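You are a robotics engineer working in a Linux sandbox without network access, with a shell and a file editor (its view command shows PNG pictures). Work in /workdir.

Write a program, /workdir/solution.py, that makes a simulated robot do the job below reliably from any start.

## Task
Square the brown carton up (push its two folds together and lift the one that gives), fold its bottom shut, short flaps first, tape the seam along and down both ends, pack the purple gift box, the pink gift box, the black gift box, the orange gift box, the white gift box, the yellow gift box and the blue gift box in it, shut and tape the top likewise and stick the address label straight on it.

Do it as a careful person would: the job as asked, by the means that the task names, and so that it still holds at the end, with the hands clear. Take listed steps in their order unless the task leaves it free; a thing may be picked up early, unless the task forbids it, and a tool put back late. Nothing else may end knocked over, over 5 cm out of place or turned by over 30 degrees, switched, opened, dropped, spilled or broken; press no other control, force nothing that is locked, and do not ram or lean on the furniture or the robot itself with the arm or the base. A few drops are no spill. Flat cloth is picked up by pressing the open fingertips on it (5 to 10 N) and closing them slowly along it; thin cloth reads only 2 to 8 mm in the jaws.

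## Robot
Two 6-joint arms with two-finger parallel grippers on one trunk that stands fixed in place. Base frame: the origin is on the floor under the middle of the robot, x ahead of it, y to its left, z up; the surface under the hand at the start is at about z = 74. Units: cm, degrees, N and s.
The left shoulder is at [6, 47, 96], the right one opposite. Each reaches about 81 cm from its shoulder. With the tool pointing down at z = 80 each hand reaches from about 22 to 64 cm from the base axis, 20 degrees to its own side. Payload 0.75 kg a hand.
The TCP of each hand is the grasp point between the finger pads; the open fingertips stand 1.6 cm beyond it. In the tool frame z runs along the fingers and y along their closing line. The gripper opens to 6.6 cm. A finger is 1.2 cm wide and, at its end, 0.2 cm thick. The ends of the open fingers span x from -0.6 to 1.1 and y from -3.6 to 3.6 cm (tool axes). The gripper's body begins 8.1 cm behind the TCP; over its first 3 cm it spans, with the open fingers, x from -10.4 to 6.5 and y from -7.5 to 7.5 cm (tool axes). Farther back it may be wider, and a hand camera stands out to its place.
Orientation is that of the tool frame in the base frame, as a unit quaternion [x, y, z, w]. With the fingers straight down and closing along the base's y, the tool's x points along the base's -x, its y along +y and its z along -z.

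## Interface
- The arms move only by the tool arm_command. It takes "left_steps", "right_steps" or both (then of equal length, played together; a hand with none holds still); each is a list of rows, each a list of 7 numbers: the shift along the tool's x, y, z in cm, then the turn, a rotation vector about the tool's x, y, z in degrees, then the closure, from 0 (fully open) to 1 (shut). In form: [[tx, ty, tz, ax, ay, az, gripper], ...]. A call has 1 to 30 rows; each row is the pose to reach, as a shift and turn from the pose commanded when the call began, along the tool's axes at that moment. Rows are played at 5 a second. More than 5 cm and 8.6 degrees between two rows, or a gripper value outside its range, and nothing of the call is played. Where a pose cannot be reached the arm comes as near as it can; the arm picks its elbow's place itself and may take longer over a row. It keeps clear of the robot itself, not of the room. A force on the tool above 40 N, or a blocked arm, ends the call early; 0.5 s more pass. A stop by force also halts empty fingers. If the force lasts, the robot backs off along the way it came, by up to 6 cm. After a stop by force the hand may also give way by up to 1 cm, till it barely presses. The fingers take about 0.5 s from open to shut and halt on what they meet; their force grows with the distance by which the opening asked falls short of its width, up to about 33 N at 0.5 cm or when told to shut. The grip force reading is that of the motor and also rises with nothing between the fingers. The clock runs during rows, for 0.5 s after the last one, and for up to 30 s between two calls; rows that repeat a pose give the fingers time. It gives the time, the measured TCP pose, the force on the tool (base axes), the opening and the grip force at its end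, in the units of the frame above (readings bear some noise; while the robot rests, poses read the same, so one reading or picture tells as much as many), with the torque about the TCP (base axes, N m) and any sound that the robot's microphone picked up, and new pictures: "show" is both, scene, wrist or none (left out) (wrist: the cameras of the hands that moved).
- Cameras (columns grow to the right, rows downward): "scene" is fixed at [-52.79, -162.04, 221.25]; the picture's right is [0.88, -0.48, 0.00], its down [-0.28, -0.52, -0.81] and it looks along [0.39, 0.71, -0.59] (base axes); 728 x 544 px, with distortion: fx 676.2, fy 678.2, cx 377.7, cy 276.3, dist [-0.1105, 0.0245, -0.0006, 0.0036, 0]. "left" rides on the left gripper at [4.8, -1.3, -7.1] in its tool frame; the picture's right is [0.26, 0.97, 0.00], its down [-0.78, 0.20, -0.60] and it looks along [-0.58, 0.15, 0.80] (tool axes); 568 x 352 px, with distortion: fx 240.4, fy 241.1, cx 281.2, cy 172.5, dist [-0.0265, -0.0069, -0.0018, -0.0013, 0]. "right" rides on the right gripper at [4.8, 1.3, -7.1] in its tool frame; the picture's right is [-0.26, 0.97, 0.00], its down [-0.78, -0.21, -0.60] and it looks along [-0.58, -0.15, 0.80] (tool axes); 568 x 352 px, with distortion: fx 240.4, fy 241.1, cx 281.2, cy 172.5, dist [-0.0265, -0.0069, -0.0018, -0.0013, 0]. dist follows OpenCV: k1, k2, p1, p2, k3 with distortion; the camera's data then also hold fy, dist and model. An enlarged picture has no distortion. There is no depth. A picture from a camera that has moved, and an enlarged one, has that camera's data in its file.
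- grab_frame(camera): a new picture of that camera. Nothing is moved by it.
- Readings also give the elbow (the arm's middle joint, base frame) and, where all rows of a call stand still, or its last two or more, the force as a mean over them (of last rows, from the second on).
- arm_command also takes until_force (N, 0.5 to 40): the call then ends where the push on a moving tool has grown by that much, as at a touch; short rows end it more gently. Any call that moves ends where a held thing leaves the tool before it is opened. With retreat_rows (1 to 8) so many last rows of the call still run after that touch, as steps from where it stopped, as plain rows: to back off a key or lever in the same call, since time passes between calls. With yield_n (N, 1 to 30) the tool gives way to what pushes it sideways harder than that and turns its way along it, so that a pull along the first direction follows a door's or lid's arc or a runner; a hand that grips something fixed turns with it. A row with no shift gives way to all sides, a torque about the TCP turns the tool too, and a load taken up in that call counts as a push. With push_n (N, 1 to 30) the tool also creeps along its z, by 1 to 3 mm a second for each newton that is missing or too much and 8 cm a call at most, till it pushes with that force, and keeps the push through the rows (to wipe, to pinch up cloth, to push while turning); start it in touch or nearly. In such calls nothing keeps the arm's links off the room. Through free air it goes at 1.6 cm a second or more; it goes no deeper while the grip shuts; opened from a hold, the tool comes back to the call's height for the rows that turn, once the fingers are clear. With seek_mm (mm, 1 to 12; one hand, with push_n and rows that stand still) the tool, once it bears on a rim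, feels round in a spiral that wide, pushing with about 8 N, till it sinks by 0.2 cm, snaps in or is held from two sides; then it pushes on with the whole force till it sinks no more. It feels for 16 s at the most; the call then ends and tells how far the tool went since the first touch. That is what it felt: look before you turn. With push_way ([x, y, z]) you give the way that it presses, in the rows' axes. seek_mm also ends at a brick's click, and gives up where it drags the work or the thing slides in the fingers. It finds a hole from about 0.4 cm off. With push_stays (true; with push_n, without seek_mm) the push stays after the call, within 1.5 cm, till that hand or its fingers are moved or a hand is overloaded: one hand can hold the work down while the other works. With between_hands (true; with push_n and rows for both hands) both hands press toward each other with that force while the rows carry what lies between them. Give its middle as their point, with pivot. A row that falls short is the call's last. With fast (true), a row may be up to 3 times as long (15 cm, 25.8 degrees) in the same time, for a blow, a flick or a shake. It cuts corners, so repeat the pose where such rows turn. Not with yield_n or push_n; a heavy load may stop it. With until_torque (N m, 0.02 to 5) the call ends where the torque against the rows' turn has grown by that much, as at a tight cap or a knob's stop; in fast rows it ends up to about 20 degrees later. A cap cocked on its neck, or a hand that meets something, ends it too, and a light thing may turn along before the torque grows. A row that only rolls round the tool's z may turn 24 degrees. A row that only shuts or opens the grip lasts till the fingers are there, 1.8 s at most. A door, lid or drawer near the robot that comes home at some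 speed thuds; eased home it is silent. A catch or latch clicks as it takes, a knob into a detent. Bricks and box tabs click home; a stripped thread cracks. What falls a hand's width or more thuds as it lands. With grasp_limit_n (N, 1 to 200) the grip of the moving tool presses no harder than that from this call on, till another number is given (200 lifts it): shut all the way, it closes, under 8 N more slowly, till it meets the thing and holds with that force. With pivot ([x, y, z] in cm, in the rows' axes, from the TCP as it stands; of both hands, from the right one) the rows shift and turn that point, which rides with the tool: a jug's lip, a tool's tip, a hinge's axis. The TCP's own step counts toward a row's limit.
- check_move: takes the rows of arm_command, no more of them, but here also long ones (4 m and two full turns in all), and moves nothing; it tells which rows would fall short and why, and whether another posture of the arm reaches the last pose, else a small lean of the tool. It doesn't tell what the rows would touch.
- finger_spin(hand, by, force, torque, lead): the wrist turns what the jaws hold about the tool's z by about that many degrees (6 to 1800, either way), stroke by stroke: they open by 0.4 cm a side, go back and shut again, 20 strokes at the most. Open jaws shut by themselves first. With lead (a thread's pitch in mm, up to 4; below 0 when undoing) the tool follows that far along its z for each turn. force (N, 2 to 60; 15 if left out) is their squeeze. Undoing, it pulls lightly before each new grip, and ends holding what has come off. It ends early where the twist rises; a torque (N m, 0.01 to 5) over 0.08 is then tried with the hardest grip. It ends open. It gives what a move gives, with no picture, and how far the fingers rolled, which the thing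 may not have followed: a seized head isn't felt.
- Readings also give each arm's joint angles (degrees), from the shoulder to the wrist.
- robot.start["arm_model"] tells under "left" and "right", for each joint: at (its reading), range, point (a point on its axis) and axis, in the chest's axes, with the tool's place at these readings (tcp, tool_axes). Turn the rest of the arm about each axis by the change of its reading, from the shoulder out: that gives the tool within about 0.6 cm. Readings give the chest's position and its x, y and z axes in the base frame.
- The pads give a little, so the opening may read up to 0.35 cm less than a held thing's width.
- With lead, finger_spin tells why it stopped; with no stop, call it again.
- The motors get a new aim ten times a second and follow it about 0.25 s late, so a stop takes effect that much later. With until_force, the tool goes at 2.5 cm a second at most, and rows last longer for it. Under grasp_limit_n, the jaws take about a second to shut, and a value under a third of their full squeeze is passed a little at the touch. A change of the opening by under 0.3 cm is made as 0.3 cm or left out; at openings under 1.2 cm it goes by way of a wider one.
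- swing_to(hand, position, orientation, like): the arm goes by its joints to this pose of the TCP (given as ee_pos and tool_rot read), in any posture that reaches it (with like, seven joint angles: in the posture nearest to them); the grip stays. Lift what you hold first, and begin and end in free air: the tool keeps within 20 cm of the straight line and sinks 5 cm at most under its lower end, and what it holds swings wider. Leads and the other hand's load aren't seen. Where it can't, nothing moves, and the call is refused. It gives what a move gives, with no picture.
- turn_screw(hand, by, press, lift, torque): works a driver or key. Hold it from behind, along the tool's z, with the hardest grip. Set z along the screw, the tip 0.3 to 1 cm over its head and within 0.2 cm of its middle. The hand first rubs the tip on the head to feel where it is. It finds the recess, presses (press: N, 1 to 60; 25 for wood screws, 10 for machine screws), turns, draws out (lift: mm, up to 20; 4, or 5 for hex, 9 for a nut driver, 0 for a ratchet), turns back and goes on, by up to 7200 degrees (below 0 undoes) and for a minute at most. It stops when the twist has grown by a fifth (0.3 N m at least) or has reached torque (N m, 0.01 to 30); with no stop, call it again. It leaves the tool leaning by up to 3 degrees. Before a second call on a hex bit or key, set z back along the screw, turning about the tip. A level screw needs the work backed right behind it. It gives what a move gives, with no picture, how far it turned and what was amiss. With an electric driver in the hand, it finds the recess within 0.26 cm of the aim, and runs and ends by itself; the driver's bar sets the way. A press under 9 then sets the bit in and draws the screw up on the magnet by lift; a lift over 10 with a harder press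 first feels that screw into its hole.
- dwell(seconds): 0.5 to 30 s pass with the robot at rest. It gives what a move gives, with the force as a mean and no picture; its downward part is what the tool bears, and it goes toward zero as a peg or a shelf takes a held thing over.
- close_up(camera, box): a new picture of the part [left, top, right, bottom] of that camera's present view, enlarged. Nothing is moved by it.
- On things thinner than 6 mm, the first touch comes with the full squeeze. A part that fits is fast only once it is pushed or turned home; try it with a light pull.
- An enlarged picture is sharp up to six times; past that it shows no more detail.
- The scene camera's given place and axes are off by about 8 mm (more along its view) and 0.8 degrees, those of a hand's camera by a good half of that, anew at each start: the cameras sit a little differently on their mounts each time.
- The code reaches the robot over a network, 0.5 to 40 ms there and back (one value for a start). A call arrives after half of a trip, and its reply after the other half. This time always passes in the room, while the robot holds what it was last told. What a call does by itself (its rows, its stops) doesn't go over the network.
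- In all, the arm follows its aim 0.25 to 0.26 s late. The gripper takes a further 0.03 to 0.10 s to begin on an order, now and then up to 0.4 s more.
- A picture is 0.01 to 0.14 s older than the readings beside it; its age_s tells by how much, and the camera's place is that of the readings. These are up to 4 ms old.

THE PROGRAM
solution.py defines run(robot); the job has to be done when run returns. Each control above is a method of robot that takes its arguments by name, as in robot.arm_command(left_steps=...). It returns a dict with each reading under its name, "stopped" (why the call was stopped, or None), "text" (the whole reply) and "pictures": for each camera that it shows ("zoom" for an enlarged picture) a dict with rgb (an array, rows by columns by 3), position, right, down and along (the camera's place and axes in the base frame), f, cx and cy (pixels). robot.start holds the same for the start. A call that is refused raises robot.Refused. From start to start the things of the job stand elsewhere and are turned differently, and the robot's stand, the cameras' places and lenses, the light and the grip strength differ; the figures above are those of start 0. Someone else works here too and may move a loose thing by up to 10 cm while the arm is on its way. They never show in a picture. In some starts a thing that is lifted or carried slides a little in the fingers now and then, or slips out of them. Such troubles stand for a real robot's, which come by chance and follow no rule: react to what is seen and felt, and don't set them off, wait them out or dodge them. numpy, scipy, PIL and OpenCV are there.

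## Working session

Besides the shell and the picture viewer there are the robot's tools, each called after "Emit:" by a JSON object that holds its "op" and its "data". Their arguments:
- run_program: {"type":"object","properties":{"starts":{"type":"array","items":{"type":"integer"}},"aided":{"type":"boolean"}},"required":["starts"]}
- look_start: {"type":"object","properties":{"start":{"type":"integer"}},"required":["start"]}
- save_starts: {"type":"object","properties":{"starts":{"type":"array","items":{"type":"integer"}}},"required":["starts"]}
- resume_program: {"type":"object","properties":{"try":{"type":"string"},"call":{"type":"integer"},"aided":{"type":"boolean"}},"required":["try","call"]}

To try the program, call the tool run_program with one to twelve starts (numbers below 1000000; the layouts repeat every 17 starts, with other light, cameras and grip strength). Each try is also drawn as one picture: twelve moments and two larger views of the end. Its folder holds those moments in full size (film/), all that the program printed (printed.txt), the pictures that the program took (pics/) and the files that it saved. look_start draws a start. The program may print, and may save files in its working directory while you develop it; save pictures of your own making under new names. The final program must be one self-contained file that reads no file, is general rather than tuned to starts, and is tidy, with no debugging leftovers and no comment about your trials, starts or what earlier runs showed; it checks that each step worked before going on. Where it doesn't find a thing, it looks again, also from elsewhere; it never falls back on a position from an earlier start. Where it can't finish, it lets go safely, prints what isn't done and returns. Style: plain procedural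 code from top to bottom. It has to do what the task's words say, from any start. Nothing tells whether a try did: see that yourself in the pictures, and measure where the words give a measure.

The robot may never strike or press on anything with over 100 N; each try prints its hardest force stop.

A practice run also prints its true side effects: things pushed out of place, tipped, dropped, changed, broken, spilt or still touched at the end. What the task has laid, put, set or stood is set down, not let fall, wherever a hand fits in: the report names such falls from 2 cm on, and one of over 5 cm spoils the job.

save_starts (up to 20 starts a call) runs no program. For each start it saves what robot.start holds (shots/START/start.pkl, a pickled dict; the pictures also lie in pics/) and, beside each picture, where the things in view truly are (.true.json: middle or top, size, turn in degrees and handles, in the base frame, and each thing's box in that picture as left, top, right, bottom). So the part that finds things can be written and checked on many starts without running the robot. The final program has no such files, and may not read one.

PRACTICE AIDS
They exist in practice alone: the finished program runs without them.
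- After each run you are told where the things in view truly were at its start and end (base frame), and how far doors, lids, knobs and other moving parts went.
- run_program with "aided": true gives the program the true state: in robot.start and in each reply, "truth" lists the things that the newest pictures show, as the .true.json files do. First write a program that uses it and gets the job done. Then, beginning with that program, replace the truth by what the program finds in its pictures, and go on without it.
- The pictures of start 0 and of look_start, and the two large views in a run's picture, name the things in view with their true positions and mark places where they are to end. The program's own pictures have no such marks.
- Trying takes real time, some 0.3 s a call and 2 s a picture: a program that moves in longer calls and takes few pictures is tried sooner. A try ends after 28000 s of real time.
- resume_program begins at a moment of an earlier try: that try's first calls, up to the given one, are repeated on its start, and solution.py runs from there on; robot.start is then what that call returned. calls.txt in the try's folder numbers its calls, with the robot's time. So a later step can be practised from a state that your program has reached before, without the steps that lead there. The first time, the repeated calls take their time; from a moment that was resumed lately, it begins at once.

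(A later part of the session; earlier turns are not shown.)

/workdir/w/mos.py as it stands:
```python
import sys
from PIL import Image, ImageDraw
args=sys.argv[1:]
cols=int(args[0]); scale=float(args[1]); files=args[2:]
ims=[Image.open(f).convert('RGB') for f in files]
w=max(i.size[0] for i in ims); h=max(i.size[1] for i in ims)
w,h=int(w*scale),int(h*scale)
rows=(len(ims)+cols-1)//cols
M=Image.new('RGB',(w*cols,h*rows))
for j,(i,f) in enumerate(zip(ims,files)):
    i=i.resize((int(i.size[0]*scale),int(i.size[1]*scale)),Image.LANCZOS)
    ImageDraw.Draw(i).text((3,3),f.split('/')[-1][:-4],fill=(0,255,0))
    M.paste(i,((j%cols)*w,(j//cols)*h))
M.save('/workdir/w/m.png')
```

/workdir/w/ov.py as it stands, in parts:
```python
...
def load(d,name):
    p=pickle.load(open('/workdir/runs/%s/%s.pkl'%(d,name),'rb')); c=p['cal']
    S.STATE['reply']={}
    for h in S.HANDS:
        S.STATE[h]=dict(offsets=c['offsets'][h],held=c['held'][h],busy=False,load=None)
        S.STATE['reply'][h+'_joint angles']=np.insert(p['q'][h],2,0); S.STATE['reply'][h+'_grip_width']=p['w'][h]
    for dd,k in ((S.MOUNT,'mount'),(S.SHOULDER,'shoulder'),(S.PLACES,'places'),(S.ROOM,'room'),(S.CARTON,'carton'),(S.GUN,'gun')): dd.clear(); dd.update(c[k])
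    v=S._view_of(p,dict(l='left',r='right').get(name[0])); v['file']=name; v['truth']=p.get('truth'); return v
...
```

Emit:
{"op": "run_program", "data": {"starts": [400,401,402,403,404,405,406,407,408,409]}}

```text
start 400: the program ran to its end; ended at 946 s after 633 calls; force stops 0; side effects: none; picture: runs/147_start400/film.png
truly, at the start (base frame, cm): purple gift box middle [29.1, 25.8, 75.9], turned -6.0 degrees; brown carton inside top [27.5, 1.9, 82.8], turned -70.0 degrees; pink gift box middle [25.9, 41.0, 75.9], turned -132.0 degrees; black gift box middle [37.9, 23.2, 75.9], turned -122.0 degrees; orange gift box middle [35.5, 36.3, 75.9], turned 116.0 degrees; white gift box middle [36.6, -48.9, 75.9], turned -130.0 degrees; yellow gift box middle [48.9, -55.7, 75.9], turned 14.0 degrees; blue gift box middle [27.2, -50.7, 75.9], turned 168.0 degrees; address label middle [49.3, 25.2, 81.5], turned -53.0 degrees; brown carton back wall middle [37.5, -12.6, 75.2], turned to 178.0 degrees (shut 90.0, open 0.0); brown carton back bottom flap middle [28.7, -15.8, 75.2], turned to 0.0 degrees (shut 90.0, open 0.0); brown carton back top flap middle [46.3, -9.4, 75.2], turned to 0.0 degrees (shut 90.0, open 0.0); red tape gun middle [41.3, -35.1, 76.9], turned 9.0 degrees; brown carton left wall middle [30.5, 6.7, 74.9], turned to 2.0 degrees (shut 90.0, open 0.0); brown carton left bottom flap middle [22.0, 3.6, 74.9], turned to 0.0 degrees (shut 90.0, open 0.0); brown carton left top flap middle [38.9, 9.8, 74.9], turned to 0.0 degrees (shut 90.0, open 0.0)
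truly, at the end (base frame, cm): brown carton middle [44.4, 4.5, 79.2], turned -48.0 degrees; address label middle [41.2, 1.3, 84.5], turned -137.0 degrees; label feeder middle [51.4, 26.8, 77.7], turned -53.0 degrees; brown carton left top flap middle [33.0, 4.5, 83.9], turned to 89.9 degrees (shut 90.0, open 0.0); brown carton left wall middle [30.0, 7.7, 79.2], turned to 87.8 degrees (shut 90.0, open 0.0); brown carton front top flap middle [41.1, 1.7, 84.3], turned to 90.0 degrees (shut 90.0, open 0.0); red tape gun middle [42.6, -34.7, 76.9], turned 10.0 degrees; brown carton back wall middle [31.8, -7.4, 79.2], turned to 92.2 degrees (shut 90.0, open 0.0); brown carton back top flap middle [35.0, -4.6, 84.3], turned to 90.1 degrees (shut 90.0, open 0.0); brown carton right top flap middle [43.3, -7.5, 83.0], turned to 102.4 degrees (shut 90.0, open 0.0); brown carton right wall middle [46.2, -10.6, 79.2], turned to 87.8 degrees (shut 90.0, open 0.0); red spring middle [31.7, -67.0, 75.0], turned -90.0 degrees; tall bronze bearing middle [41.2, -67.0, 75.3], turned -90.0 degrees
truly, parts that move: brown carton back wall turns from 90 (shut) to 0 (open) degrees: 178 at the start, 45 to 178 on the way, 92.2 at the end; brown carton back bottom flap turns from 90 (shut) to 0 (open) degrees: 0 at the start, -5.8 to 90.6 on the way, 90 at the end; brown carton back top flap turns from 90 (shut) to 0 (open) degrees: 0 at the start, -79.5 to 90.6 on the way, 90.1 at the end; brown carton left wall turns from 90 (shut) to 0 (open) degrees: 2 at the start, 2 to 135 on the way, 87.8 at the end; brown carton left bottom flap turns from 90 (shut) to 0 (open) degrees: 0 at the start, 0 to 162.2 on the way, 89.7 at the end; brown carton left top flap turns from 90 (shut)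 to 0 (open) degrees: 0 at the start, 0 to 100.2 on the way, 89.9 at the end; brown carton front bottom flap turns from 90 (shut) to 0 (open) degrees: 0 at the start, -1.3 to 90.6 on the way, 90 at the end; brown carton front top flap turns from 90 (shut) to 0 (open) degrees: 0 at the start, -79.5 to 90.3 on the way, 90 at the end

start 401: the program ran to its end; ended at 1049 s after 703 calls; force stops 0; side effects: none; picture: runs/147_start401/film.png
truly, at the start (base frame, cm): purple gift box middle [40.8, 28.7, 75.9], turned 134.0 degrees; brown carton inside top [33.2, 0.2, 82.8], turned -74.0 degrees; pink gift box middle [32.0, 34.3, 75.9], turned -99.0 degrees; black gift box middle [33.2, 18.8, 75.9], turned -52.0 degrees; orange gift box middle [61.1, 5.8, 75.9], turned 130.0 degrees; white gift box middle [69.2, -52.4, 75.9], turned -145.0 degrees; yellow gift box middle [52.1, -52.7, 75.9], turned -158.0 degrees; blue gift box middle [73.2, -38.5, 75.9], turned 94.0 degrees; address label middle [59.4, 27.7, 81.5], turned -77.0 degrees; brown carton back bottom flap middle [33.2, -17.5, 75.2], turned to 0.0 degrees (shut 90.0, open 0.0); brown carton back wall middle [42.2, -14.9, 75.2], turned to 178.0 degrees (shut 90.0, open 0.0); brown carton front bottom flap middle [28.5, -1.2, 74.2], turned to 0.0 degrees (shut 90.0, open 0.0); brown carton left bottom flap middle [27.9, 2.3, 74.9], turned to 0.0 degrees (shut 90.0, open 0.0); brown carton back top flap middle [51.2, -12.2, 75.2], turned to 0.0 degrees (shut 90.0, open 0.0); brown carton left wall middle [36.5, 4.8, 74.9], turned to 2.0 degrees (shut 90.0, open 0.0); red tape gun middle [43.3, -33.9, 76.9], turned -6.0 degrees
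truly, at the end (base frame, cm): brown carton middle [44.1, 2.6, 79.2], turned -47.0 degrees; address label middle [40.9, -1.0, 84.5], turned -138.0 degrees; brown carton left top flap middle [32.7, 2.4, 83.9], turned to 89.9 degrees (shut 90.0, open 0.0); brown carton left wall middle [29.7, 5.4, 79.2], turned to 87.7 degrees (shut 90.0, open 0.0); brown carton front top flap middle [40.9, -0.3, 84.3], turned to 90.2 degrees (shut 90.0, open 0.0); red tape gun middle [44.6, -33.9, 76.9], turned -5.0 degrees; brown carton back wall middle [31.8, -9.6, 79.2], turned to 92.3 degrees (shut 90.0, open 0.0); brown carton back top flap middle [35.0, -6.7, 84.3], turned to 90.1 degrees (shut 90.0, open 0.0); brown carton right top flap middle [43.2, -9.5, 83.0], turned to 102.3 degrees (shut 90.0, open 0.0); label feeder middle [61.9, 28.3, 77.7], turned -77.0 degrees; brown carton right wall middle [46.2, -12.5, 79.2], turned to 87.7 degrees (shut 90.0, open 0.0); red spring middle [36.7, -67.0, 75.0], turned -90.0 degrees
truly, parts that move: brown carton back bottom flap turns from 90 (shut) to 0 (open) degrees: 0 at the start, -3.8 to 90.6 on the way, 90 at the end; brown carton back wall turns from 90 (shut) to 0 (open) degrees: 178 at the start, 45 to 178 on the way, 92.3 at the end; brown carton front bottom flap turns from 90 (shut) to 0 (open) degrees: 0 at the start, -1.5 to 90.6 on the way, 90 at the end; brown carton left bottom flap turns from 90 (shut) to 0 (open) degrees: 0 at the start, 0 to 162.3 on the way, 89.7 at the end; brown carton back top flap turns from 90 (shut) to 0 (open) degrees: 0 at the start, -80.4 to 90.6 on the way, 90.1 at the end; brown carton left wall turns from 90 (shut) to 0 (open) degrees: 2 at the start, 2 to 135 on the way, 87.7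 at the end; brown carton left top flap turns from 90 (shut) to 0 (open) degrees: 0 at the start, 0 to 100.1 on the way, 89.9 at the end; brown carton front top flap turns from 90 (shut) to 0 (open) degrees: 0 at the start, -78.7 to 90.3 on the way, 90.2 at the end

start 402: the program ran to its end; ended at 1021 s after 692 calls; force stops 0; side effects: none; picture: runs/147_start402/film.png
truly, at the start (base frame, cm): purple gift box middle [38.9, 48.1, 75.9], turned -180.0 degrees; brown carton inside top [30.8, 10.0, 82.8], turned -68.0 degrees; pink gift box middle [26.5, 36.0, 75.9], turned -167.0 degrees; black gift box middle [54.3, 16.5, 75.9], turned 94.0 degrees; orange gift box middle [37.5, 36.9, 75.9], turned -27.0 degrees; white gift box middle [36.2, -45.2, 75.9], turned -84.0 degrees; yellow gift box middle [72.6, -36.1, 75.9], turned 73.0 degrees; blue gift box middle [65.0, -26.1, 75.9], turned -179.0 degrees; address label middle [50.6, 34.7, 81.5], turned -83.0 degrees; red spring middle [31.7, -67.4, 75.0], turned 50.0 degrees; dark bearing cap middle [41.2, -69.0, 74.9], turned -84.0 degrees; brown carton left wall middle [33.7, 14.9, 74.9], turned to 2.0 degrees (shut 90.0, open 0.0); red spring middle [31.7, -62.2, 75.0], turned -20.0 degrees; low brass bearing middle [41.2, -63.0, 74.8], turned -87.0 degrees; red spring middle [31.7, -72.6, 75.0], turned 120.0 degrees; brown carton left bottom flap middle [25.3, 11.6, 74.9], turned to 0.0 degrees (shut 90.0, open 0.0)
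truly, at the end (base frame, cm): brown carton middle [43.8, 3.5, 79.2], turned -49.0 degrees; address label middle [40.3, 0.4, 84.5], turned -139.0 degrees; brown carton left top flap middle [32.4, 3.6, 83.9], turned to 89.9 degrees (shut 90.0, open 0.0); red tape gun middle [40.1, -31.5, 76.9], turned 9.0 degrees; brown carton left wall middle [29.4, 6.8, 79.2], turned to 88.0 degrees (shut 90.0, open 0.0); label feeder middle [53.2, 35.0, 77.7], turned -83.0 degrees; brown carton front top flap middle [40.6, 0.7, 84.3], turned to 90.2 degrees (shut 90.0, open 0.0); brown carton back wall middle [31.1, -8.3, 79.2], turned to 92.0 degrees (shut 90.0, open 0.0); brown carton back top flap middle [34.4, -5.5, 84.3], turned to 90.1 degrees (shut 90.0, open 0.0); brown carton right top flap middle [42.6, -8.5, 82.9], turned to 103.3 degrees (shut 90.0, open 0.0); red spring middle [31.7, -57.0, 75.0], turned -90.0 degrees; brown carton right wall middle [45.5, -11.6, 79.2], turned to 88.0 degrees (shut 90.0, open 0.0); tall bronze bearing middle [41.2, -57.0, 75.3], turned -90.0 degrees; red spring middle [31.7, -62.2, 75.0], turned -20.0 degrees; low brass bearing middle [41.2, -63.0, 74.8], turned -87.0 degrees; red spring middle [31.7, -67.4, 75.0], turned 50.0 degrees
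truly, parts that move: brown carton left wall turns from 90 (shut) to 0 (open) degrees: 2 at the start, 2 to 135 on the way, 88 at the end; brown carton left bottom flap turns from 90 (shut) to 0 (open) degrees: 0 at the start, 0 to 162.4 on the way, 89.7 at the end; brown carton left top flap turns from 90 (shut) to 0 (open) degrees: 0 at the start, 0 to 100.1 on the way, 89.9 at the end; brown carton front top flap turns from 90 (shut) to 0 (open) degrees: 0 at the start, -80.7 to 90.4 on the way, 90.2 at the end; brown carton front bottom flap turns from 90 (shut) to 0 (open) degrees: 0 at the start, -0.1 to 90.5 on the way, 90 at the end; brown carton back top flap turns from 90 (shut) to 0 (open) degrees: 0 at the start, -81.3 to 90.6 on the way, 90.1 at the end; brown carton back wall turns from 90 (shut) to 0 (open) degrees: 178 at the start, 45 to 178 on the way, 92 at the end; brown carton back bottom flap turns from 90 (shut) to 0 (open) degrees: 0 at the start, -5 to 90.5 on the way, 90 at the end

start 403: the program ran to its end; ended at 976 s after 643 calls; force stops 1, the hardest at 46 N; side effects: none; picture: runs/147_start403/film.png
truly, at the start (base frame, cm): purple gift box middle [25.7, 24.2, 75.9], turned -144.0 degrees; brown carton inside top [30.2, 7.5, 82.8], turned -90.0 degrees; pink gift box middle [43.5, 41.7, 75.9], turned -77.0 degrees; black gift box middle [54.0, 21.2, 75.9], turned 89.0 degrees; orange gift box middle [27.3, 44.6, 75.9], turned -160.0 degrees; white gift box middle [28.1, -44.1, 75.9], turned -8.0 degrees; yellow gift box middle [57.5, -46.8, 75.9], turned -39.0 degrees; blue gift box middle [34.7, -53.6, 75.9], turned -169.0 degrees; address label middle [46.2, 31.0, 81.5], turned -90.0 degrees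; brown carton back top flap middle [44.1, -9.5, 75.2], turned to 0.0 degrees (shut 90.0, open 0.0); brown carton back wall middle [34.7, -9.5, 75.2], turned to 178.0 degrees (shut 90.0, open 0.0); brown carton back bottom flap middle [25.3, -9.5, 75.2], turned to 0.0 degrees (shut 90.0, open 0.0); red tape gun middle [35.5, -32.6, 76.9], turned 2.0 degrees; brown carton left wall middle [34.7, 11.0, 74.9], turned to 2.0 degrees (shut 90.0, open 0.0); brown carton left top flap middle [43.7, 11.0, 74.9], turned to 0.0 degrees (shut 90.0, open 0.0); label feeder middle [48.8, 31.0, 77.7], turned -90.0 degrees
truly, at the end (base frame, cm): brown carton middle [44.2, 3.7, 79.2], turned -47.0 degrees; address label middle [40.7, 0.1, 84.5], turned -138.0 degrees; label feeder middle [48.8, 31.0, 77.7], turned -90.0 degrees; red tape gun middle [38.1, -32.3, 76.9], turned 3.0 degrees; brown carton left top flap middle [32.9, 3.4, 83.9], turned to 89.9 degrees (shut 90.0, open 0.0); brown carton left wall middle [29.8, 6.4, 79.2], turned to 87.7 degrees (shut 90.0, open 0.0); brown carton front top flap middle [41.1, 0.8, 84.3], turned to 90.2 degrees (shut 90.0, open 0.0); brown carton back wall middle [32.0, -8.6, 79.2], turned to 92.3 degrees (shut 90.0, open 0.0); brown carton back top flap middle [35.2, -5.7, 84.3], turned to 90.2 degrees (shut 90.0, open 0.0); brown carton right top flap middle [43.5, -8.4, 83.0], turned to 101.8 degrees (shut 90.0, open 0.0); brown carton right wall middle [46.5, -11.3, 79.2], turned to 87.7 degrees (shut 90.0, open 0.0); red spring middle [26.7, -62.0, 75.0], turned -90.0 degrees; tall bronze bearing middle [36.2, -62.0, 75.3], turned -90.0 degrees; red spring middle [26.7, -67.2, 75.0], turned -20.0 degrees; low brass bearing middle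 [36.2, -68.0, 74.8], turned -87.0 degrees; dark bearing cap middle [47.7, -62.5, 74.9], turned -87.0 degrees
truly, parts that move: brown carton back top flap turns from 90 (shut) to 0 (open) degrees: 0 at the start, -80.4 to 90.6 on the way, 90.2 at the end; brown carton back wall turns from 90 (shut) to 0 (open) degrees: 178 at the start, 45 to 178 on the way, 92.3 at the end; brown carton back bottom flap turns from 90 (shut) to 0 (open) degrees: 0 at the start, -4.6 to 90.6 on the way, 90 at the end; brown carton left wall turns from 90 (shut) to 0 (open) degrees: 2 at the start, 2 to 135 on the way, 87.7 at the end; brown carton left top flap turns from 90 (shut) to 0 (open) degrees: 0 at the start, 0 to 100.1 on the way, 89.9 at the end; brown carton front top flap turns from 90 (shut) to 0 (open) degrees: 0 at the start, -77.4 to 90.3 on the way, 90.2 at the end; brown carton left bottom flap turns from 90 (shut) to 0 (open) degrees: 0 at the start, 0 to 162.4 on the way, 89.7 at the end; brown carton front bottom flap turns from 90 (shut) to 0 (open) degrees: 0 at the start, -1.5 to 90.6 on the way, 90 at the end

start 404: the program ran to its end; ended at 1011 s after 695 calls; force stops 0; side effects: none; picture: runs/147_start404/film.png
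truly, at the start (base frame, cm): purple gift box middle [32.6, 39.8, 75.9], turned -39.0 degrees; brown carton inside top [30.8, 12.8, 82.8], turned -95.0 degrees; pink gift box middle [49.6, 48.6, 75.9], turned 112.0 degrees; black gift box middle [41.4, 31.1, 75.9], turned -146.0 degrees; orange gift box middle [26.4, 31.0, 75.9], turned -63.0 degrees; white gift box middle [37.0, -37.5, 75.9], turned 162.0 degrees; yellow gift box middle [53.9, -1.4, 75.9], turned -42.0 degrees; blue gift box middle [61.2, -40.1, 75.9], turned -97.0 degrees; address label middle [54.3, 33.0, 81.5], turned -81.0 degrees; label feeder middle [56.8, 33.4, 77.7], turned -81.0 degrees; brown carton back wall middle [33.9, -4.5, 75.2], turned to 178.0 degrees (shut 90.0, open 0.0); brown carton back top flap middle [43.3, -5.3, 75.2], turned to 0.0 degrees (shut 90.0, open 0.0); brown carton back bottom flap middle [24.6, -3.7, 75.2], turned to 0.0 degrees (shut 90.0, open 0.0); brown carton left top flap middle [44.5, 15.2, 74.9], turned to 0.0 degrees (shut 90.0, open 0.0); red tape gun middle [39.9, -24.3, 76.9], turned -6.0 degrees; brown carton front top flap middle [44.6, 11.7, 74.2], turned to 0.0 degrees (shut 90.0, open 0.0)
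truly, at the end (base frame, cm): brown carton middle [44.7, 3.1, 79.2], turned -49.0 degrees; address label middle [41.1, -0.2, 84.5], turned -140.0 degrees; brown carton left top flap middle [33.3, 3.2, 83.9], turned to 89.9 degrees (shut 90.0, open 0.0); brown carton left wall middle [30.4, 6.4, 79.2], turned to 87.8 degrees (shut 90.0, open 0.0); brown carton front top flap middle [41.4, 0.2, 84.3], turned to 90.2 degrees (shut 90.0, open 0.0); red tape gun middle [40.6, -24.3, 76.9], turned -6.0 degrees; label feeder middle [56.8, 33.4, 77.7], turned -81.0 degrees; brown carton back wall middle [32.0, -8.7, 79.2], turned to 92.2 degrees (shut 90.0, open 0.0); brown carton back top flap middle [35.2, -5.9, 84.3], turned to 90.1 degrees (shut 90.0, open 0.0); brown carton right top flap middle [43.4, -9.0, 83.0], turned to 101.9 degrees (shut 90.0, open 0.0); red spring middle [31.7, -57.0, 75.0], turned -90.0 degrees; brown carton right wall middle [46.3, -12.1, 79.2], turned to 87.8 degrees (shut 90.0, open 0.0); tall bronze bearing middle [41.2, -57.0, 75.3], turned -90.0 degrees; red spring middle [31.7, -62.2, 75.0], turned -20.0 degrees; low brass bearing middle [41.2, -63.0, 74.8], turned -87.0 degrees; red spring middle [31.7, -67.4, 75.0], turned 50.0 degrees
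truly, parts that move: brown carton back wall turns from 90 (shut) to 0 (open) degrees: 178 at the start, 45 to 178 on the way, 92.2 at the end; brown carton back top flap turns from 90 (shut) to 0 (open) degrees: 0 at the start, -81.5 to 90.6 on the way, 90.1 at the end; brown carton back bottom flap turns from 90 (shut) to 0 (open) degrees: 0 at the start, -4 to 90.5 on the way, 90 at the end; brown carton left top flap turns from 90 (shut) to 0 (open) degrees: 0 at the start, 0 to 100.1 on the way, 89.9 at the end; brown carton front top flap turns from 90 (shut) to 0 (open) degrees: 0 at the start, -79.4 to 90.3 on the way, 90.2 at the end; brown carton left wall turns from 90 (shut) to 0 (open) degrees: 2 at the start, 2 to 135 on the way, 87.8 at the end; brown carton front bottom flap turns from 90 (shut) to 0 (open) degrees: 0 at the start, -1.5 to 90.5 on the way, 90 at the end; brown carton left bottom flap turns from 90 (shut) to 0 (open) degrees: 0 at the start, 0 to 162.4 on the way, 89.7 at the end

start 405: the program ran to its end; ended at 942 s after 640 calls; force stops 0; side effects: none; picture: runs/147_start405/film.png
truly, at the start (base frame, cm): brown carton middle [45.9, 2.7, 74.2], turned -89.0 degrees; purple gift box middle [57.8, 40.5, 75.9], turned -136.0 degrees; brown carton inside top [41.4, 2.6, 82.8], turned -89.0 degrees; pink gift box middle [43.4, 30.6, 75.9], turned -79.0 degrees; black gift box middle [35.3, 38.9, 75.9], turned 1.0 degrees; orange gift box middle [43.5, 44.0, 75.9], turned 94.0 degrees; white gift box middle [33.1, -46.1, 75.9], turned 173.0 degrees; yellow gift box middle [46.2, -47.7, 75.9], turned 86.0 degrees; blue gift box middle [57.9, -45.5, 75.9], turned 121.0 degrees; address label middle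 [62.5, 25.3, 81.5], turned -79.0 degrees; brown carton left bottom flap middle [36.9, 6.1, 74.9], turned to 0.0 degrees (shut 90.0, open 0.0); brown carton back bottom flap middle [36.8, -14.4, 75.2], turned to 0.0 degrees (shut 90.0, open 0.0); brown carton left wall middle [45.9, 6.2, 74.9], turned to 2.0 degrees (shut 90.0, open 0.0); brown carton right bottom flap middle [37.2, -17.9, 74.5], turned to -0.0 degrees (shut 90.0, open 0.0); brown carton front bottom flap middle [36.5, 2.5, 74.2], turned to 0.0 degrees (shut 90.0, open 0.0); brown carton back wall middle [46.2, -14.3, 75.2], turned to 178.0 degrees (shut 90.0, open 0.0)
truly, at the end (base frame, cm): brown carton middle [41.8, 1.5, 79.2], turned -52.0 degrees; address label middle [38.1, -2.1, 84.5], turned -142.0 degrees; brown carton left top flap middle [30.4, 2.1, 83.9], turned to 89.9 degrees (shut 90.0, open 0.0); brown carton left wall middle [27.6, 5.4, 79.2], turned to 87.7 degrees (shut 90.0, open 0.0); brown carton front top flap middle [38.4, -1.2, 84.3], turned to 90.2 degrees (shut 90.0, open 0.0); red spring middle [36.7, -62.0, 75.0], turned -90.0 degrees; red tape gun middle [47.7, -33.5, 76.9], turned -3.0 degrees; tall bronze bearing middle [46.2, -62.0, 75.3], turned -90.0 degrees; red spring middle [36.7, -67.2, 75.0], turned -20.0 degrees; brown carton back top flap middle [32.0, -7.1, 84.3], turned to 90.2 degrees (shut 90.0, open 0.0); label feeder middle [65.1, 25.8, 77.7], turned -79.0 degrees; brown carton right top flap middle [40.0, -10.5, 82.9], turned to 103.0 degrees (shut 90.0, open 0.0); brown carton right wall middle [42.7, -13.7, 79.2], turned to 87.7 degrees (shut 90.0, open 0.0); brown carton back wall middle [28.6, -9.8, 79.2], turned to 92.3 degrees (shut 90.0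, open 0.0); red spring middle [36.7, -72.4, 75.0], turned 50.0 degrees; low brass bearing middle [46.2, -68.0, 74.8], turned -87.0 degrees
truly, parts that move: brown carton left bottom flap turns from 90 (shut) to 0 (open) degrees: 0 at the start, 0 to 162 on the way, 89.7 at the end; brown carton back bottom flap turns from 90 (shut) to 0 (open) degrees: 0 at the start, -4.4 to 90.6 on the way, 90 at the end; brown carton left wall turns from 90 (shut) to 0 (open) degrees: 2 at the start, 2 to 135 on the way, 87.7 at the end; brown carton right bottom flap turns from 90 (shut) to 0 (open) degrees: -0 at the start, -0 to 162.8 on the way, 89.7 at the end; brown carton front bottom flap turns from 90 (shut) to 0 (open) degrees: 0 at the start, -1.5 to 90.6 on the way, 90 at the end; brown carton back wall turns from 90 (shut) to 0 (open) degrees: 178 at the start, 45 to 178 on the way, 92.3 at the end; brown carton right wall turns from 90 (shut) to 0 (open) degrees: 2 at the start, 2 to 135 on the way, 87.7 at the end; brown carton left top flap turns from 90 (shut) to 0 (open) degrees: 0 at the start, 0 to 100.1 on the way, 89.9 at the end

start 406: the program ran to its end; ended at 1093 s after 760 calls; force stops 0; side effects: none; picture: runs/147_start406/film.png
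truly, at the start (base frame, cm): purple gift box middle [44.2, 43.7, 75.9], turned 147.0 degrees; brown carton inside top [36.7, 9.8, 82.8], turned -62.0 degrees; pink gift box middle [31.4, 39.9, 75.9], turned -76.0 degrees; black gift box middle [35.4, 30.9, 75.9], turned 38.0 degrees; orange gift box middle [43.5, 31.7, 75.9], turned -176.0 degrees; white gift box middle [56.0, -49.5, 75.9], turned 161.0 degrees; yellow gift box middle [36.6, -50.0, 75.9], turned 69.0 degrees; blue gift box middle [75.6, -32.7, 75.9], turned -15.0 degrees; address label middle [61.0, 25.5, 81.5], turned -52.0 degrees; brown carton back bottom flap middle [40.2, -7.6, 75.2], turned to 0.0 degrees (shut 90.0, open 0.0); brown carton left wall middle [39.0, 14.9, 74.9], turned to 2.0 degrees (shut 90.0, open 0.0); brown carton left top flap middle [47.0, 19.1, 74.9], turned to 0.0 degrees (shut 90.0, open 0.0); brown carton left bottom flap middle [31.1, 10.8, 74.9], turned to 0.0 degrees (shut 90.0, open 0.0); brown carton back wall middle [48.5, -3.2, 75.2], turned to 178.0 degrees (shut 90.0, open 0.0); brown carton front top flap middle [49.0, 16.2, 74.2], turned to 0.0 degrees (shut 90.0, open 0.0); brown carton front bottom flap middle [32.3, 7.5, 74.2], turned to 0.0 degrees (shut 90.0, open 0.0)
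truly, at the end (base frame, cm): brown carton middle [43.3, 3.8, 79.2], turned -46.0 degrees; address label middle [40.2, 0.1, 84.5], turned -137.0 degrees; brown carton left top flap middle [31.9, 3.4, 83.9], turned to 90.0 degrees (shut 90.0, open 0.0); brown carton left wall middle [28.8, 6.4, 79.2], turned to 87.7 degrees (shut 90.0, open 0.0); brown carton front top flap middle [40.2, 0.8, 84.3], turned to 90.2 degrees (shut 90.0, open 0.0); brown carton back wall middle [31.2, -8.6, 79.2], turned to 92.3 degrees (shut 90.0, open 0.0); brown carton back top flap middle [34.3, -5.7, 84.3], turned to 90.2 degrees (shut 90.0, open 0.0); red tape gun middle [46.8, -31.3, 76.9], turned -22.0 degrees; brown carton right top flap middle [42.7, -8.3, 82.9], turned to 103.6 degrees (shut 90.0, open 0.0); label feeder middle [63.1, 27.0, 77.7], turned -52.0 degrees; brown carton right wall middle [45.7, -11.2, 79.2], turned to 87.7 degrees (shut 90.0, open 0.0); red spring middle [36.7, -62.0, 75.0], turned -90.0 degrees; tall bronze bearing middle [46.2, -62.0, 75.3], turned -90.0 degrees; red spring middle [36.7, -67.2, 75.0], turned -20.0 degrees
truly, parts that move: brown carton back bottom flap turns from 90 (shut) to 0 (open) degrees: 0 at the start, -3.8 to 90.6 on the way, 90 at the end; brown carton left wall turns from 90 (shut) to 0 (open) degrees: 2 at the start, 2 to 135 on the way, 87.7 at the end; brown carton left top flap turns from 90 (shut) to 0 (open) degrees: 0 at the start, 0 to 100.2 on the way, 90 at the end; brown carton left bottom flap turns from 90 (shut) to 0 (open) degrees: 0 at the start, 0 to 162.1 on the way, 89.7 at the end; brown carton back wall turns from 90 (shut) to 0 (open) degrees: 178 at the start, 45 to 178 on the way, 92.3 at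 the end; brown carton front top flap turns from 90 (shut) to 0 (open) degrees: 0 at the start, -78.2 to 90.3 on the way, 90.2 at the end; brown carton front bottom flap turns from 90 (shut) to 0 (open) degrees: 0 at the start, -1.5 to 90.6 on the way, 90 at the end; brown carton back top flap turns from 90 (shut) to 0 (open) degrees: 0 at the start, -80.8 to 90.6 on the way, 90.2 at the end

start 407: the program ran to its end; ended at 1028 s after 691 calls; force stops 0; side effects: none; picture: runs/147_start407/film.png
truly, at the start (base frame, cm): brown carton middle [41.7, 14.0, 74.2], turned -99.0 degrees; purple gift box middle [33.9, 35.4, 75.9], turned 133.0 degrees; brown carton inside top [37.3, 14.7, 82.8], turned -99.0 degrees; pink gift box middle [23.8, 7.2, 75.9], turned -96.0 degrees; black gift box middle [44.5, 51.4, 75.9], turned -22.0 degrees; orange gift box middle [29.5, 48.3, 75.9], turned -25.0 degrees; white gift box middle [72.1, -32.2, 75.9], turned 28.0 degrees; yellow gift box middle [51.0, -40.5, 75.9], turned 69.0 degrees; blue gift box middle [61.6, -37.9, 75.9], turned 155.0 degrees; address label middle [62.4, 30.8, 81.5], turned -97.0 degrees; brown carton left wall middle [42.3, 17.4, 74.9], turned to 2.0 degrees (shut 90.0, open 0.0); brown carton left bottom flap middle [33.4, 18.9, 74.9], turned to 0.0 degrees (shut 90.0, open 0.0); brown carton left top flap middle [51.2, 16.0, 74.9], turned to 0.0 degrees (shut 90.0, open 0.0); label feeder middle [65.0, 30.4, 77.7], turned -97.0 degrees; brown carton back bottom flap middle [29.7, -1.2, 75.2], turned to 0.0 degrees (shut 90.0, open 0.0); brown carton front bottom flap middle [32.5, 15.5, 74.2], turned to 0.0 degrees (shut 90.0, open 0.0)
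truly, at the end (base frame, cm): address label middle [62.4, 30.8, 81.5], turned -97.0 degrees; brown carton left top flap middle [31.9, 4.1, 83.9], turned to 89.9 degrees (shut 90.0, open 0.0); brown carton left wall middle [29.1, 7.4, 79.2], turned to 87.7 degrees (shut 90.0, open 0.0); brown carton front top flap middle [39.9, 0.8, 84.3], turned to 90.2 degrees (shut 90.0, open 0.0); brown carton back top flap middle [33.5, -5.1, 84.3], turned to 90.2 degrees (shut 90.0, open 0.0); red tape gun middle [33.9, -33.3, 76.9], turned 10.0 degrees; label feeder middle [65.0, 30.4, 77.7], turned -97.0 degrees; brown carton right top flap middle [41.6, -8.5, 82.9], turned to 103.2 degrees (shut 90.0, open 0.0); brown carton back wall middle [30.1, -7.8, 79.2], turned to 92.3 degrees (shut 90.0, open 0.0); brown carton right wall middle [44.3, -11.7, 79.2], turned to 87.7 degrees (shut 90.0, open 0.0); red spring middle [31.7, -57.0, 75.0], turned -90.0 degrees
truly, parts that move: brown carton left wall turns from 90 (shut) to 0 (open) degrees: 2 at the start, 2 to 135 on the way, 87.7 at the end; brown carton left bottom flap turns from 90 (shut) to 0 (open) degrees: 0 at the start, 0 to 162.1 on the way, 89.7 at the end; brown carton left top flap turns from 90 (shut) to 0 (open) degrees: 0 at the start, 0 to 100.1 on the way, 89.9 at the end; brown carton back bottom flap turns from 90 (shut) to 0 (open) degrees: 0 at the start, -4.2 to 90.6 on the way, 90 at the end; brown carton front bottom flap turns from 90 (shut) to 0 (open) degrees: 0 at the start, -1.5 to 90.6 on the way, 90 at the end; brown carton back wall turns from 90 (shut) to 0 (open) degrees: 178 at the start, 45 to 178 on the way, 92.3 at the end; brown carton back top flap turns from 90 (shut) to 0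 (open) degrees: 0 at the start, -80.3 to 90.6 on the way, 90.2 at the end; brown carton front top flap turns from 90 (shut) to 0 (open) degrees: 0 at the start, -79.2 to 90.3 on the way, 90.2 at the end
Stopped: the tape gun is not to be found. Not done: tape its top; stick the label on.

start 408: the program ran to its end; ended at 933 s after 633 calls; force stops 0; side effects: none; picture: runs/147_start408/film.png
truly, at the start (base frame, cm): brown carton middle [34.0, 2.6, 74.2], turned -77.0 degrees; purple gift box middle [23.3, 26.1, 75.9], turned -62.0 degrees; brown carton inside top [29.6, 1.6, 82.8], turned -77.0 degrees; pink gift box middle [35.7, 21.8, 75.9], turned -55.0 degrees; black gift box middle [25.1, 36.5, 75.9], turned -173.0 degrees; orange gift box middle [33.1, 44.6, 75.9], turned 172.0 degrees; white gift box middle [57.9, -38.8, 75.9], turned 178.0 degrees; yellow gift box middle [51.6, -47.1, 75.9], turned 105.0 degrees; blue gift box middle [41.3, -46.8, 75.9], turned -99.0 degrees; address label middle [48.1, 31.0, 81.5], turned -94.0 degrees; brown carton back wall middle [37.8, -13.9, 75.2], turned to 178.0 degrees (shut 90.0, open 0.0); brown carton back bottom flap middle [28.7, -16.0, 75.2], turned to 0.0 degrees (shut 90.0, open 0.0); brown carton left wall middle [33.2, 6.1, 74.9], turned to 2.0 degrees (shut 90.0, open 0.0); brown carton back top flap middle [47.0, -11.8, 75.2], turned to 0.0 degrees (shut 90.0, open 0.0); brown carton left top flap middle [41.9, 8.1, 74.9], turned to 0.0 degrees (shut 90.0, open 0.0); brown carton left bottom flap middle [24.4, 4.0, 74.9], turned to 0.0 degrees (shut 90.0, open 0.0)
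truly, at the end (base frame, cm): brown carton middle [44.5, 3.3, 79.2], turned -50.0 degrees; address label middle [40.6, 0.1, 84.5], turned -141.0 degrees; red tape gun middle [35.5, -33.7, 76.9], turned -6.0 degrees; label feeder middle [50.8, 30.8, 77.7], turned -94.0 degrees; brown carton left top flap middle [33.1, 3.7, 83.9], turned to 89.9 degrees (shut 90.0, open 0.0); brown carton left wall middle [30.2, 6.9, 79.2], turned to 87.7 degrees (shut 90.0, open 0.0); brown carton front top flap middle [41.2, 0.6, 84.3], turned to 90.2 degrees (shut 90.0, open 0.0); brown carton back wall middle [31.5, -8.2, 79.2], turned to 92.3 degrees (shut 90.0, open 0.0); brown carton back top flap middle [34.8, -5.5, 84.3], turned to 90.2 degrees (shut 90.0, open 0.0); brown carton right top flap middle [43.0, -8.7, 82.9], turned to 103.2 degrees (shut 90.0, open 0.0); brown carton right wall middle [45.8, -11.9, 79.2], turned to 87.7 degrees (shut 90.0, open 0.0); tall bronze bearing middle [36.2, -62.0, 75.3], turned -90.0 degrees
truly, parts that move: brown carton back wall turns from 90 (shut) to 0 (open) degrees: 178 at the start, 45 to 178 on the way, 92.3 at the end; brown carton back bottom flap turns from 90 (shut) to 0 (open) degrees: 0 at the start, -6.3 to 90.6 on the way, 90 at the end; brown carton left wall turns from 90 (shut) to 0 (open) degrees: 2 at the start, 2 to 135 on the way, 87.7 at the end; brown carton back top flap turns from 90 (shut) to 0 (open) degrees: 0 at the start, -79.9 to 90.6 on the way, 90.2 at the end; brown carton left top flap turns from 90 (shut) to 0 (open) degrees: 0 at the start, 0 to 100.1 on the way, 89.9 at the end; brown carton left bottom flap turns from 90 (shut) to 0 (open) degrees: 0 at the start, 0 to 163.1 on the way, 89.7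 at the end; brown carton front bottom flap turns from 90 (shut) to 0 (open) degrees: 0 at the start, -9.4 to 90.6 on the way, 90 at the end; brown carton front top flap turns from 90 (shut) to 0 (open) degrees: 0 at the start, -77.9 to 90.3 on the way, 90.2 at the end

start 409: the program ran to its end; ended at 970 s after 643 calls; force stops 0; side effects: none; picture: runs/147_start409/film.png
truly, at the start (base frame, cm): purple gift box middle [39.5, 37.2, 75.9], turned 177.0 degrees; brown carton inside top [36.1, -0.2, 82.8], turned -88.0 degrees; pink gift box middle [30.2, 45.6, 75.9], turned 7.0 degrees; black gift box middle [40.0, 18.0, 75.9], turned -179.0 degrees; orange gift box middle [39.1, 26.9, 75.9], turned -58.0 degrees; white gift box middle [36.0, -53.7, 75.9], turned 112.0 degrees; yellow gift box middle [46.6, -52.8, 75.9], turned 26.0 degrees; blue gift box middle [65.2, -34.3, 75.9], turned 8.0 degrees; address label middle [58.0, 26.2, 81.5], turned -123.0 degrees; brown carton left bottom flap middle [31.4, 3.2, 74.9], turned to 0.0 degrees (shut 90.0, open 0.0); brown carton back bottom flap middle [31.7, -17.3, 75.2], turned to 0.0 degrees (shut 90.0, open 0.0); brown carton front bottom flap middle [31.2, -0.3, 74.2], turned to 0.0 degrees (shut 90.0, open 0.0); brown carton left wall middle [40.4, 3.5, 74.9], turned to 2.0 degrees (shut 90.0, open 0.0); brown carton right bottom flap middle [32.3, -20.8, 74.5], turned to -0.0 degrees (shut 90.0, open 0.0); brown carton back wall middle [41.1, -17.0, 75.2], turned to 178.0 degrees (shut 90.0, open 0.0); brown carton right wall middle [41.2, -20.5, 74.5], turned to 2.0 degrees (shut 90.0, open 0.0)
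truly, at the end (base frame, cm): brown carton middle [44.2, 4.6, 79.2], turned -45.0 degrees; address label middle [41.2, 0.8, 84.5], turned -135.0 degrees; brown carton left top flap middle [32.8, 3.9, 83.9], turned to 90.0 degrees (shut 90.0, open 0.0); red tape gun middle [42.6, -39.4, 76.9], turned 7.0 degrees; brown carton left wall middle [29.6, 6.8, 79.2], turned to 87.7 degrees (shut 90.0, open 0.0); brown carton front top flap middle [41.1, 1.5, 84.3], turned to 90.2 degrees (shut 90.0, open 0.0); label feeder middle [60.2, 24.7, 77.7], turned -123.0 degrees; brown carton back top flap middle [35.4, -5.1, 84.3], turned to 90.2 degrees (shut 90.0, open 0.0); red spring middle [31.7, -67.0, 75.0], turned -90.0 degrees; tall bronze bearing middle [41.2, -67.0, 75.3], turned -90.0 degrees; brown carton right top flap middle [43.7, -7.5, 83.0], turned to 102.3 degrees (shut 90.0, open 0.0); red spring middle [31.7, -72.2, 75.0], turned -20.0 degrees; brown carton back wall middle [32.3, -8.1, 79.2], turned to 92.3 degrees (shut 90.0, open 0.0); brown carton back bottom flap middle [35.4, -5.1, 74.2], turned to 90.0 degrees (shut 90.0, open 0.0); low brass bearing middle [41.2, -73.0, 74.8], turned -87.0 degrees; brown carton right wall middle [46.8, -10.4, 79.2], turned to 87.7 degrees (shut 90.0, open 0.0)
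truly, parts that move: brown carton left bottom flap turns from 90 (shut) to 0 (open) degrees: 0 at the start, 0 to 162.2 on the way, 89.7 at the end; brown carton back bottom flap turns from 90 (shut) to 0 (open) degrees: 0 at the start, -5 to 90.6 on the way, 90 at the end; brown carton front bottom flap turns from 90 (shut) to 0 (open) degrees: 0 at the start, -1.5 to 90.6 on the way, 90 at the end; brown carton left wall turns from 90 (shut) to 0 (open) degrees: 2 at the start, 2 to 135 on the way, 87.7 at the end; brown carton right bottom flap turns from 90 (shut) to 0 (open) degrees: -0 at the start, -0 to 163.1 on the way, 89.7 at the end; brown carton back wall turns from 90 (shut) to 0 (open) degrees: 178 at the start, 45 to 178 on the way, 92.3 at the end; brown carton right wall turns from 90 (shut) to 0 (open) degrees: 2 at the start, 2 to 135 on the way, 87.7 at the end; brown carton left top flap turns from 90 (shut) to 0 (open) degrees: 0 at the start, 0 to 100 on the way, 90 at the end
```

```bash
cd /workdir; cp solution.py final_v147.py; d=runs/147_start407; ls $d | head; ls $d/pics | wc -l; ls $d/pics | grep png | tail -40 | tr '\n' ' '; tail -75 $d/calls.txt | awk '{printf "%s %s %s | ", $1,$2,$4}'; grep -l "" runs/1[34]*_start*/printed.txt | head -0; python3 - <<'EOF'
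import glob,json
for f in sorted(glob.glob('/workdir/shots/16/pics/*scene.true.json')+glob.glob('/workdir/shots/16/*scene*.true.json')):
    t=json.load(open(f)); t=t['things'] if isinstance(t,dict) else t
    print([(x['name'],x.get('centre'),x.get('yaw')) for x in t if 'gun' in x['name']])
EOF
```

```text
calls.txt
film
film.png
pics
printed.txt
solution.py
394
643_right.png 644_zoom.png 646_left.png 648_right.png 650_right.png 653_right.png 654_zoom.png 662_right.png 663_zoom.png 665_right.png 667_right.png 669_right.png 671_right.png 672_zoom.png 674_right.png 676_right.png 678_right.png 680_right.png 682_left.png 685_right.png 687_zoom.png 697_right.png 699_right.png 701_right.png 703_right.png 704_zoom.png 706_right.png 708_right.png 710_right.png 712_right.png 714_left.png 717_right.png 719_zoom.png 721_right.png 723_right.png 725_right.png 727_right.png 729_left.png 733_right.png 735_zoom.png 615 930.0 grab_frame | 616 932.0 swing_to | 617 932.0 grab_frame | 618 933.1 swing_to | 619 933.1 grab_frame | 620 934.6 swing_to | 621 934.6 grab_frame | 622 934.6 close_up | 623 936.3 swing_to | 624 936.3 grab_frame | 625 938.3 swing_to | 626 938.3 grab_frame | 627 939.5 swing_to | 628 939.5 grab_frame | 629 940.9 swing_to | 630 940.9 grab_frame | 631 942.5 swing_to | 632 942.5 grab_frame | 633 944.4 swing_to | 634 946.2 swing_to | 635 946.2 grab_frame | 636 947.4 swing_to | 637 947.4 close_up | 638 958.9 arm_command | 639 961.5 swing_to | 640 963.2 arm_command | 641 964.9 arm_command | 642 969.4 arm_command | 643 970.7 arm_command | 644 973.2 arm_command | 645 975.1 swing_to | 646 975.1 grab_frame | 647 977.3 swing_to | 648 977.3 grab_frame | 649 978.4 swing_to | 650 978.4 grab_frame | 651 979.8 swing_to | 652 979.8 grab_frame | 653 979.8 close_up | 654 981.6 swing_to |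 655 981.6 grab_frame | 656 983.8 swing_to | 657 983.8 grab_frame | 658 985.0 swing_to | 659 985.0 grab_frame | 660 986.3 swing_to | 661 986.3 grab_frame | 662 988.2 swing_to | 663 988.2 grab_frame | 664 990.2 swing_to | 665 991.9 swing_to | 666 991.9 grab_frame | 667 993.1 swing_to | 668 993.1 close_up | 669 1000.3 swing_to | 670 1000.3 grab_frame | 671 1002.5 swing_to | 672 1002.5 grab_frame | 673 1004.3 swing_to | 674 1004.3 grab_frame | 675 1005.6 swing_to | 676 1005.6 grab_frame | 677 1007.1 swing_to | 678 1007.1 grab_frame | 679 1008.7 swing_to | 680 1010.2 swing_to | 681 1010.2 grab_frame | 682 1011.7 swing_to | 683 1011.7 close_up | 684 1024.3 arm_command | 685 1025.0 arm_command | 686 1025.7 swing_to | 687 1026.8 arm_command | 688 1027.5 arm_command | 689 1028.3 swing_to | []
```

View /workdir/runs/147_start407/film.png

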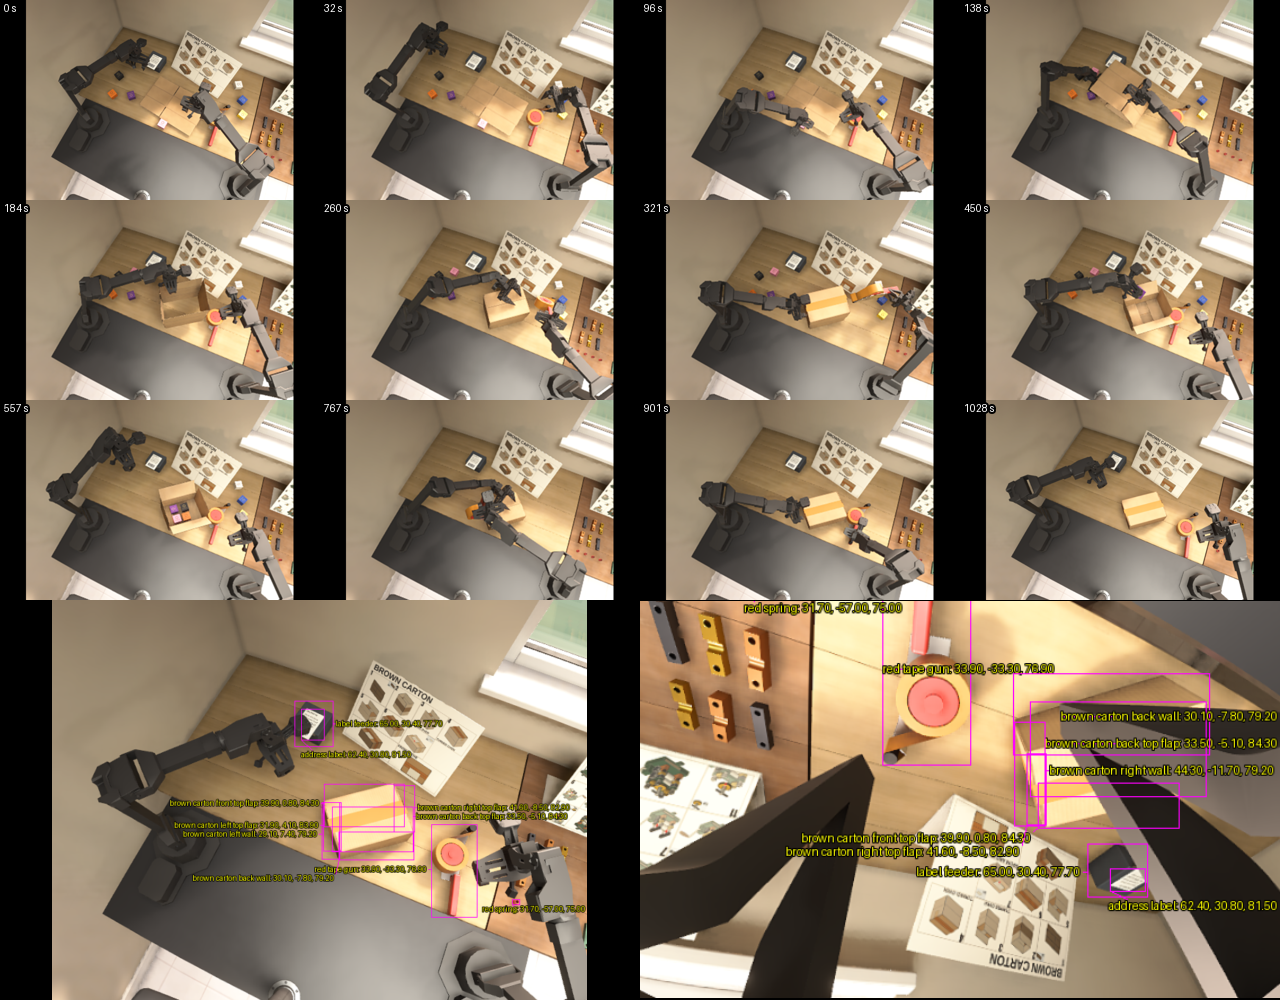

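```bash
cd /workdir && d=runs/147_start407; ls $d/pics | grep png | tail -70 | head -32 | tr '\n' ' '; echo; sed -n '555,616p' $d/calls.txt | awk '{printf "%s %s %s | ", $1,$2,$4}'; python3 w/mos.py 4 0.68 $(ls $d/pics/*zoom.png | tail -12)
```

```text
533_zoom.png 534_left.png 535_zoom.png 540_left.png 541_zoom.png 551_left.png 552_zoom.png 558_left.png 559_zoom.png 571_left.png 572_zoom.png 582_right.png 583_zoom.png 585_left.png 587_right.png 588_zoom.png 590_left.png 592_right.png 594_right.png 597_right.png 598_zoom.png 605_left.png 606_zoom.png 614_left.png 615_zoom.png 627_left.png 628_zoom.png 638_right.png 639_zoom.png 641_left.png 643_right.png 644_zoom.png 
555 860.1 arm_command | 556 861.8 arm_command | 557 861.8 grab_frame | 558 861.8 close_up | 559 863.7 swing_to | 560 866.1 arm_command | 561 867.5 swing_to | 562 868.8 swing_to | 563 869.8 swing_to | 564 871.9 swing_to | 565 871.9 grab_frame | 566 871.9 close_up | 567 874.3 arm_command | 568 875.4 arm_command | 569 876.5 arm_command | 570 877.4 arm_command | 571 878.1 arm_command | 572 878.9 arm_command | 573 879.9 arm_command | 574 880.8 arm_command | 575 881.5 arm_command | 576 883.6 arm_command | 577 889.2 arm_command | 578 889.2 grab_frame | 579 889.3 close_up | 580 890.9 swing_to | 581 892.2 swing_to | 582 893.6 swing_to | 583 894.7 swing_to | 584 896.0 arm_command | 585 900.7 arm_command | 586 903.5 arm_command | 587 904.8 arm_command | 588 904.8 grab_frame | 589 904.9 close_up | 590 906.2 swing_to | 591 906.2 grab_frame | 592 907.9 swing_to | 593 907.9 grab_frame | 594 907.9 close_up | 595 910.0 swing_to | 596 910.0 grab_frame | 597 912.2 swing_to | 598 912.2 grab_frame | 599 913.6 swing_to | 600 913.6 grab_frame | 601 915.3 arm_command | 602 917.7 swing_to | 603 917.7 grab_frame | 604 917.7 close_up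 | 605 919.6 arm_command | 606 921.3 arm_command | 607 924.9 arm_command | 608 925.7 swing_to | 609 926.4 swing_to | 610 927.9 arm_command | 611 928.6 arm_command | 612 928.6 grab_frame | 613 928.6 close_up | 614 930.0 swing_to | 615 930.0 grab_frame | 616 932.0 swing_to | 
```

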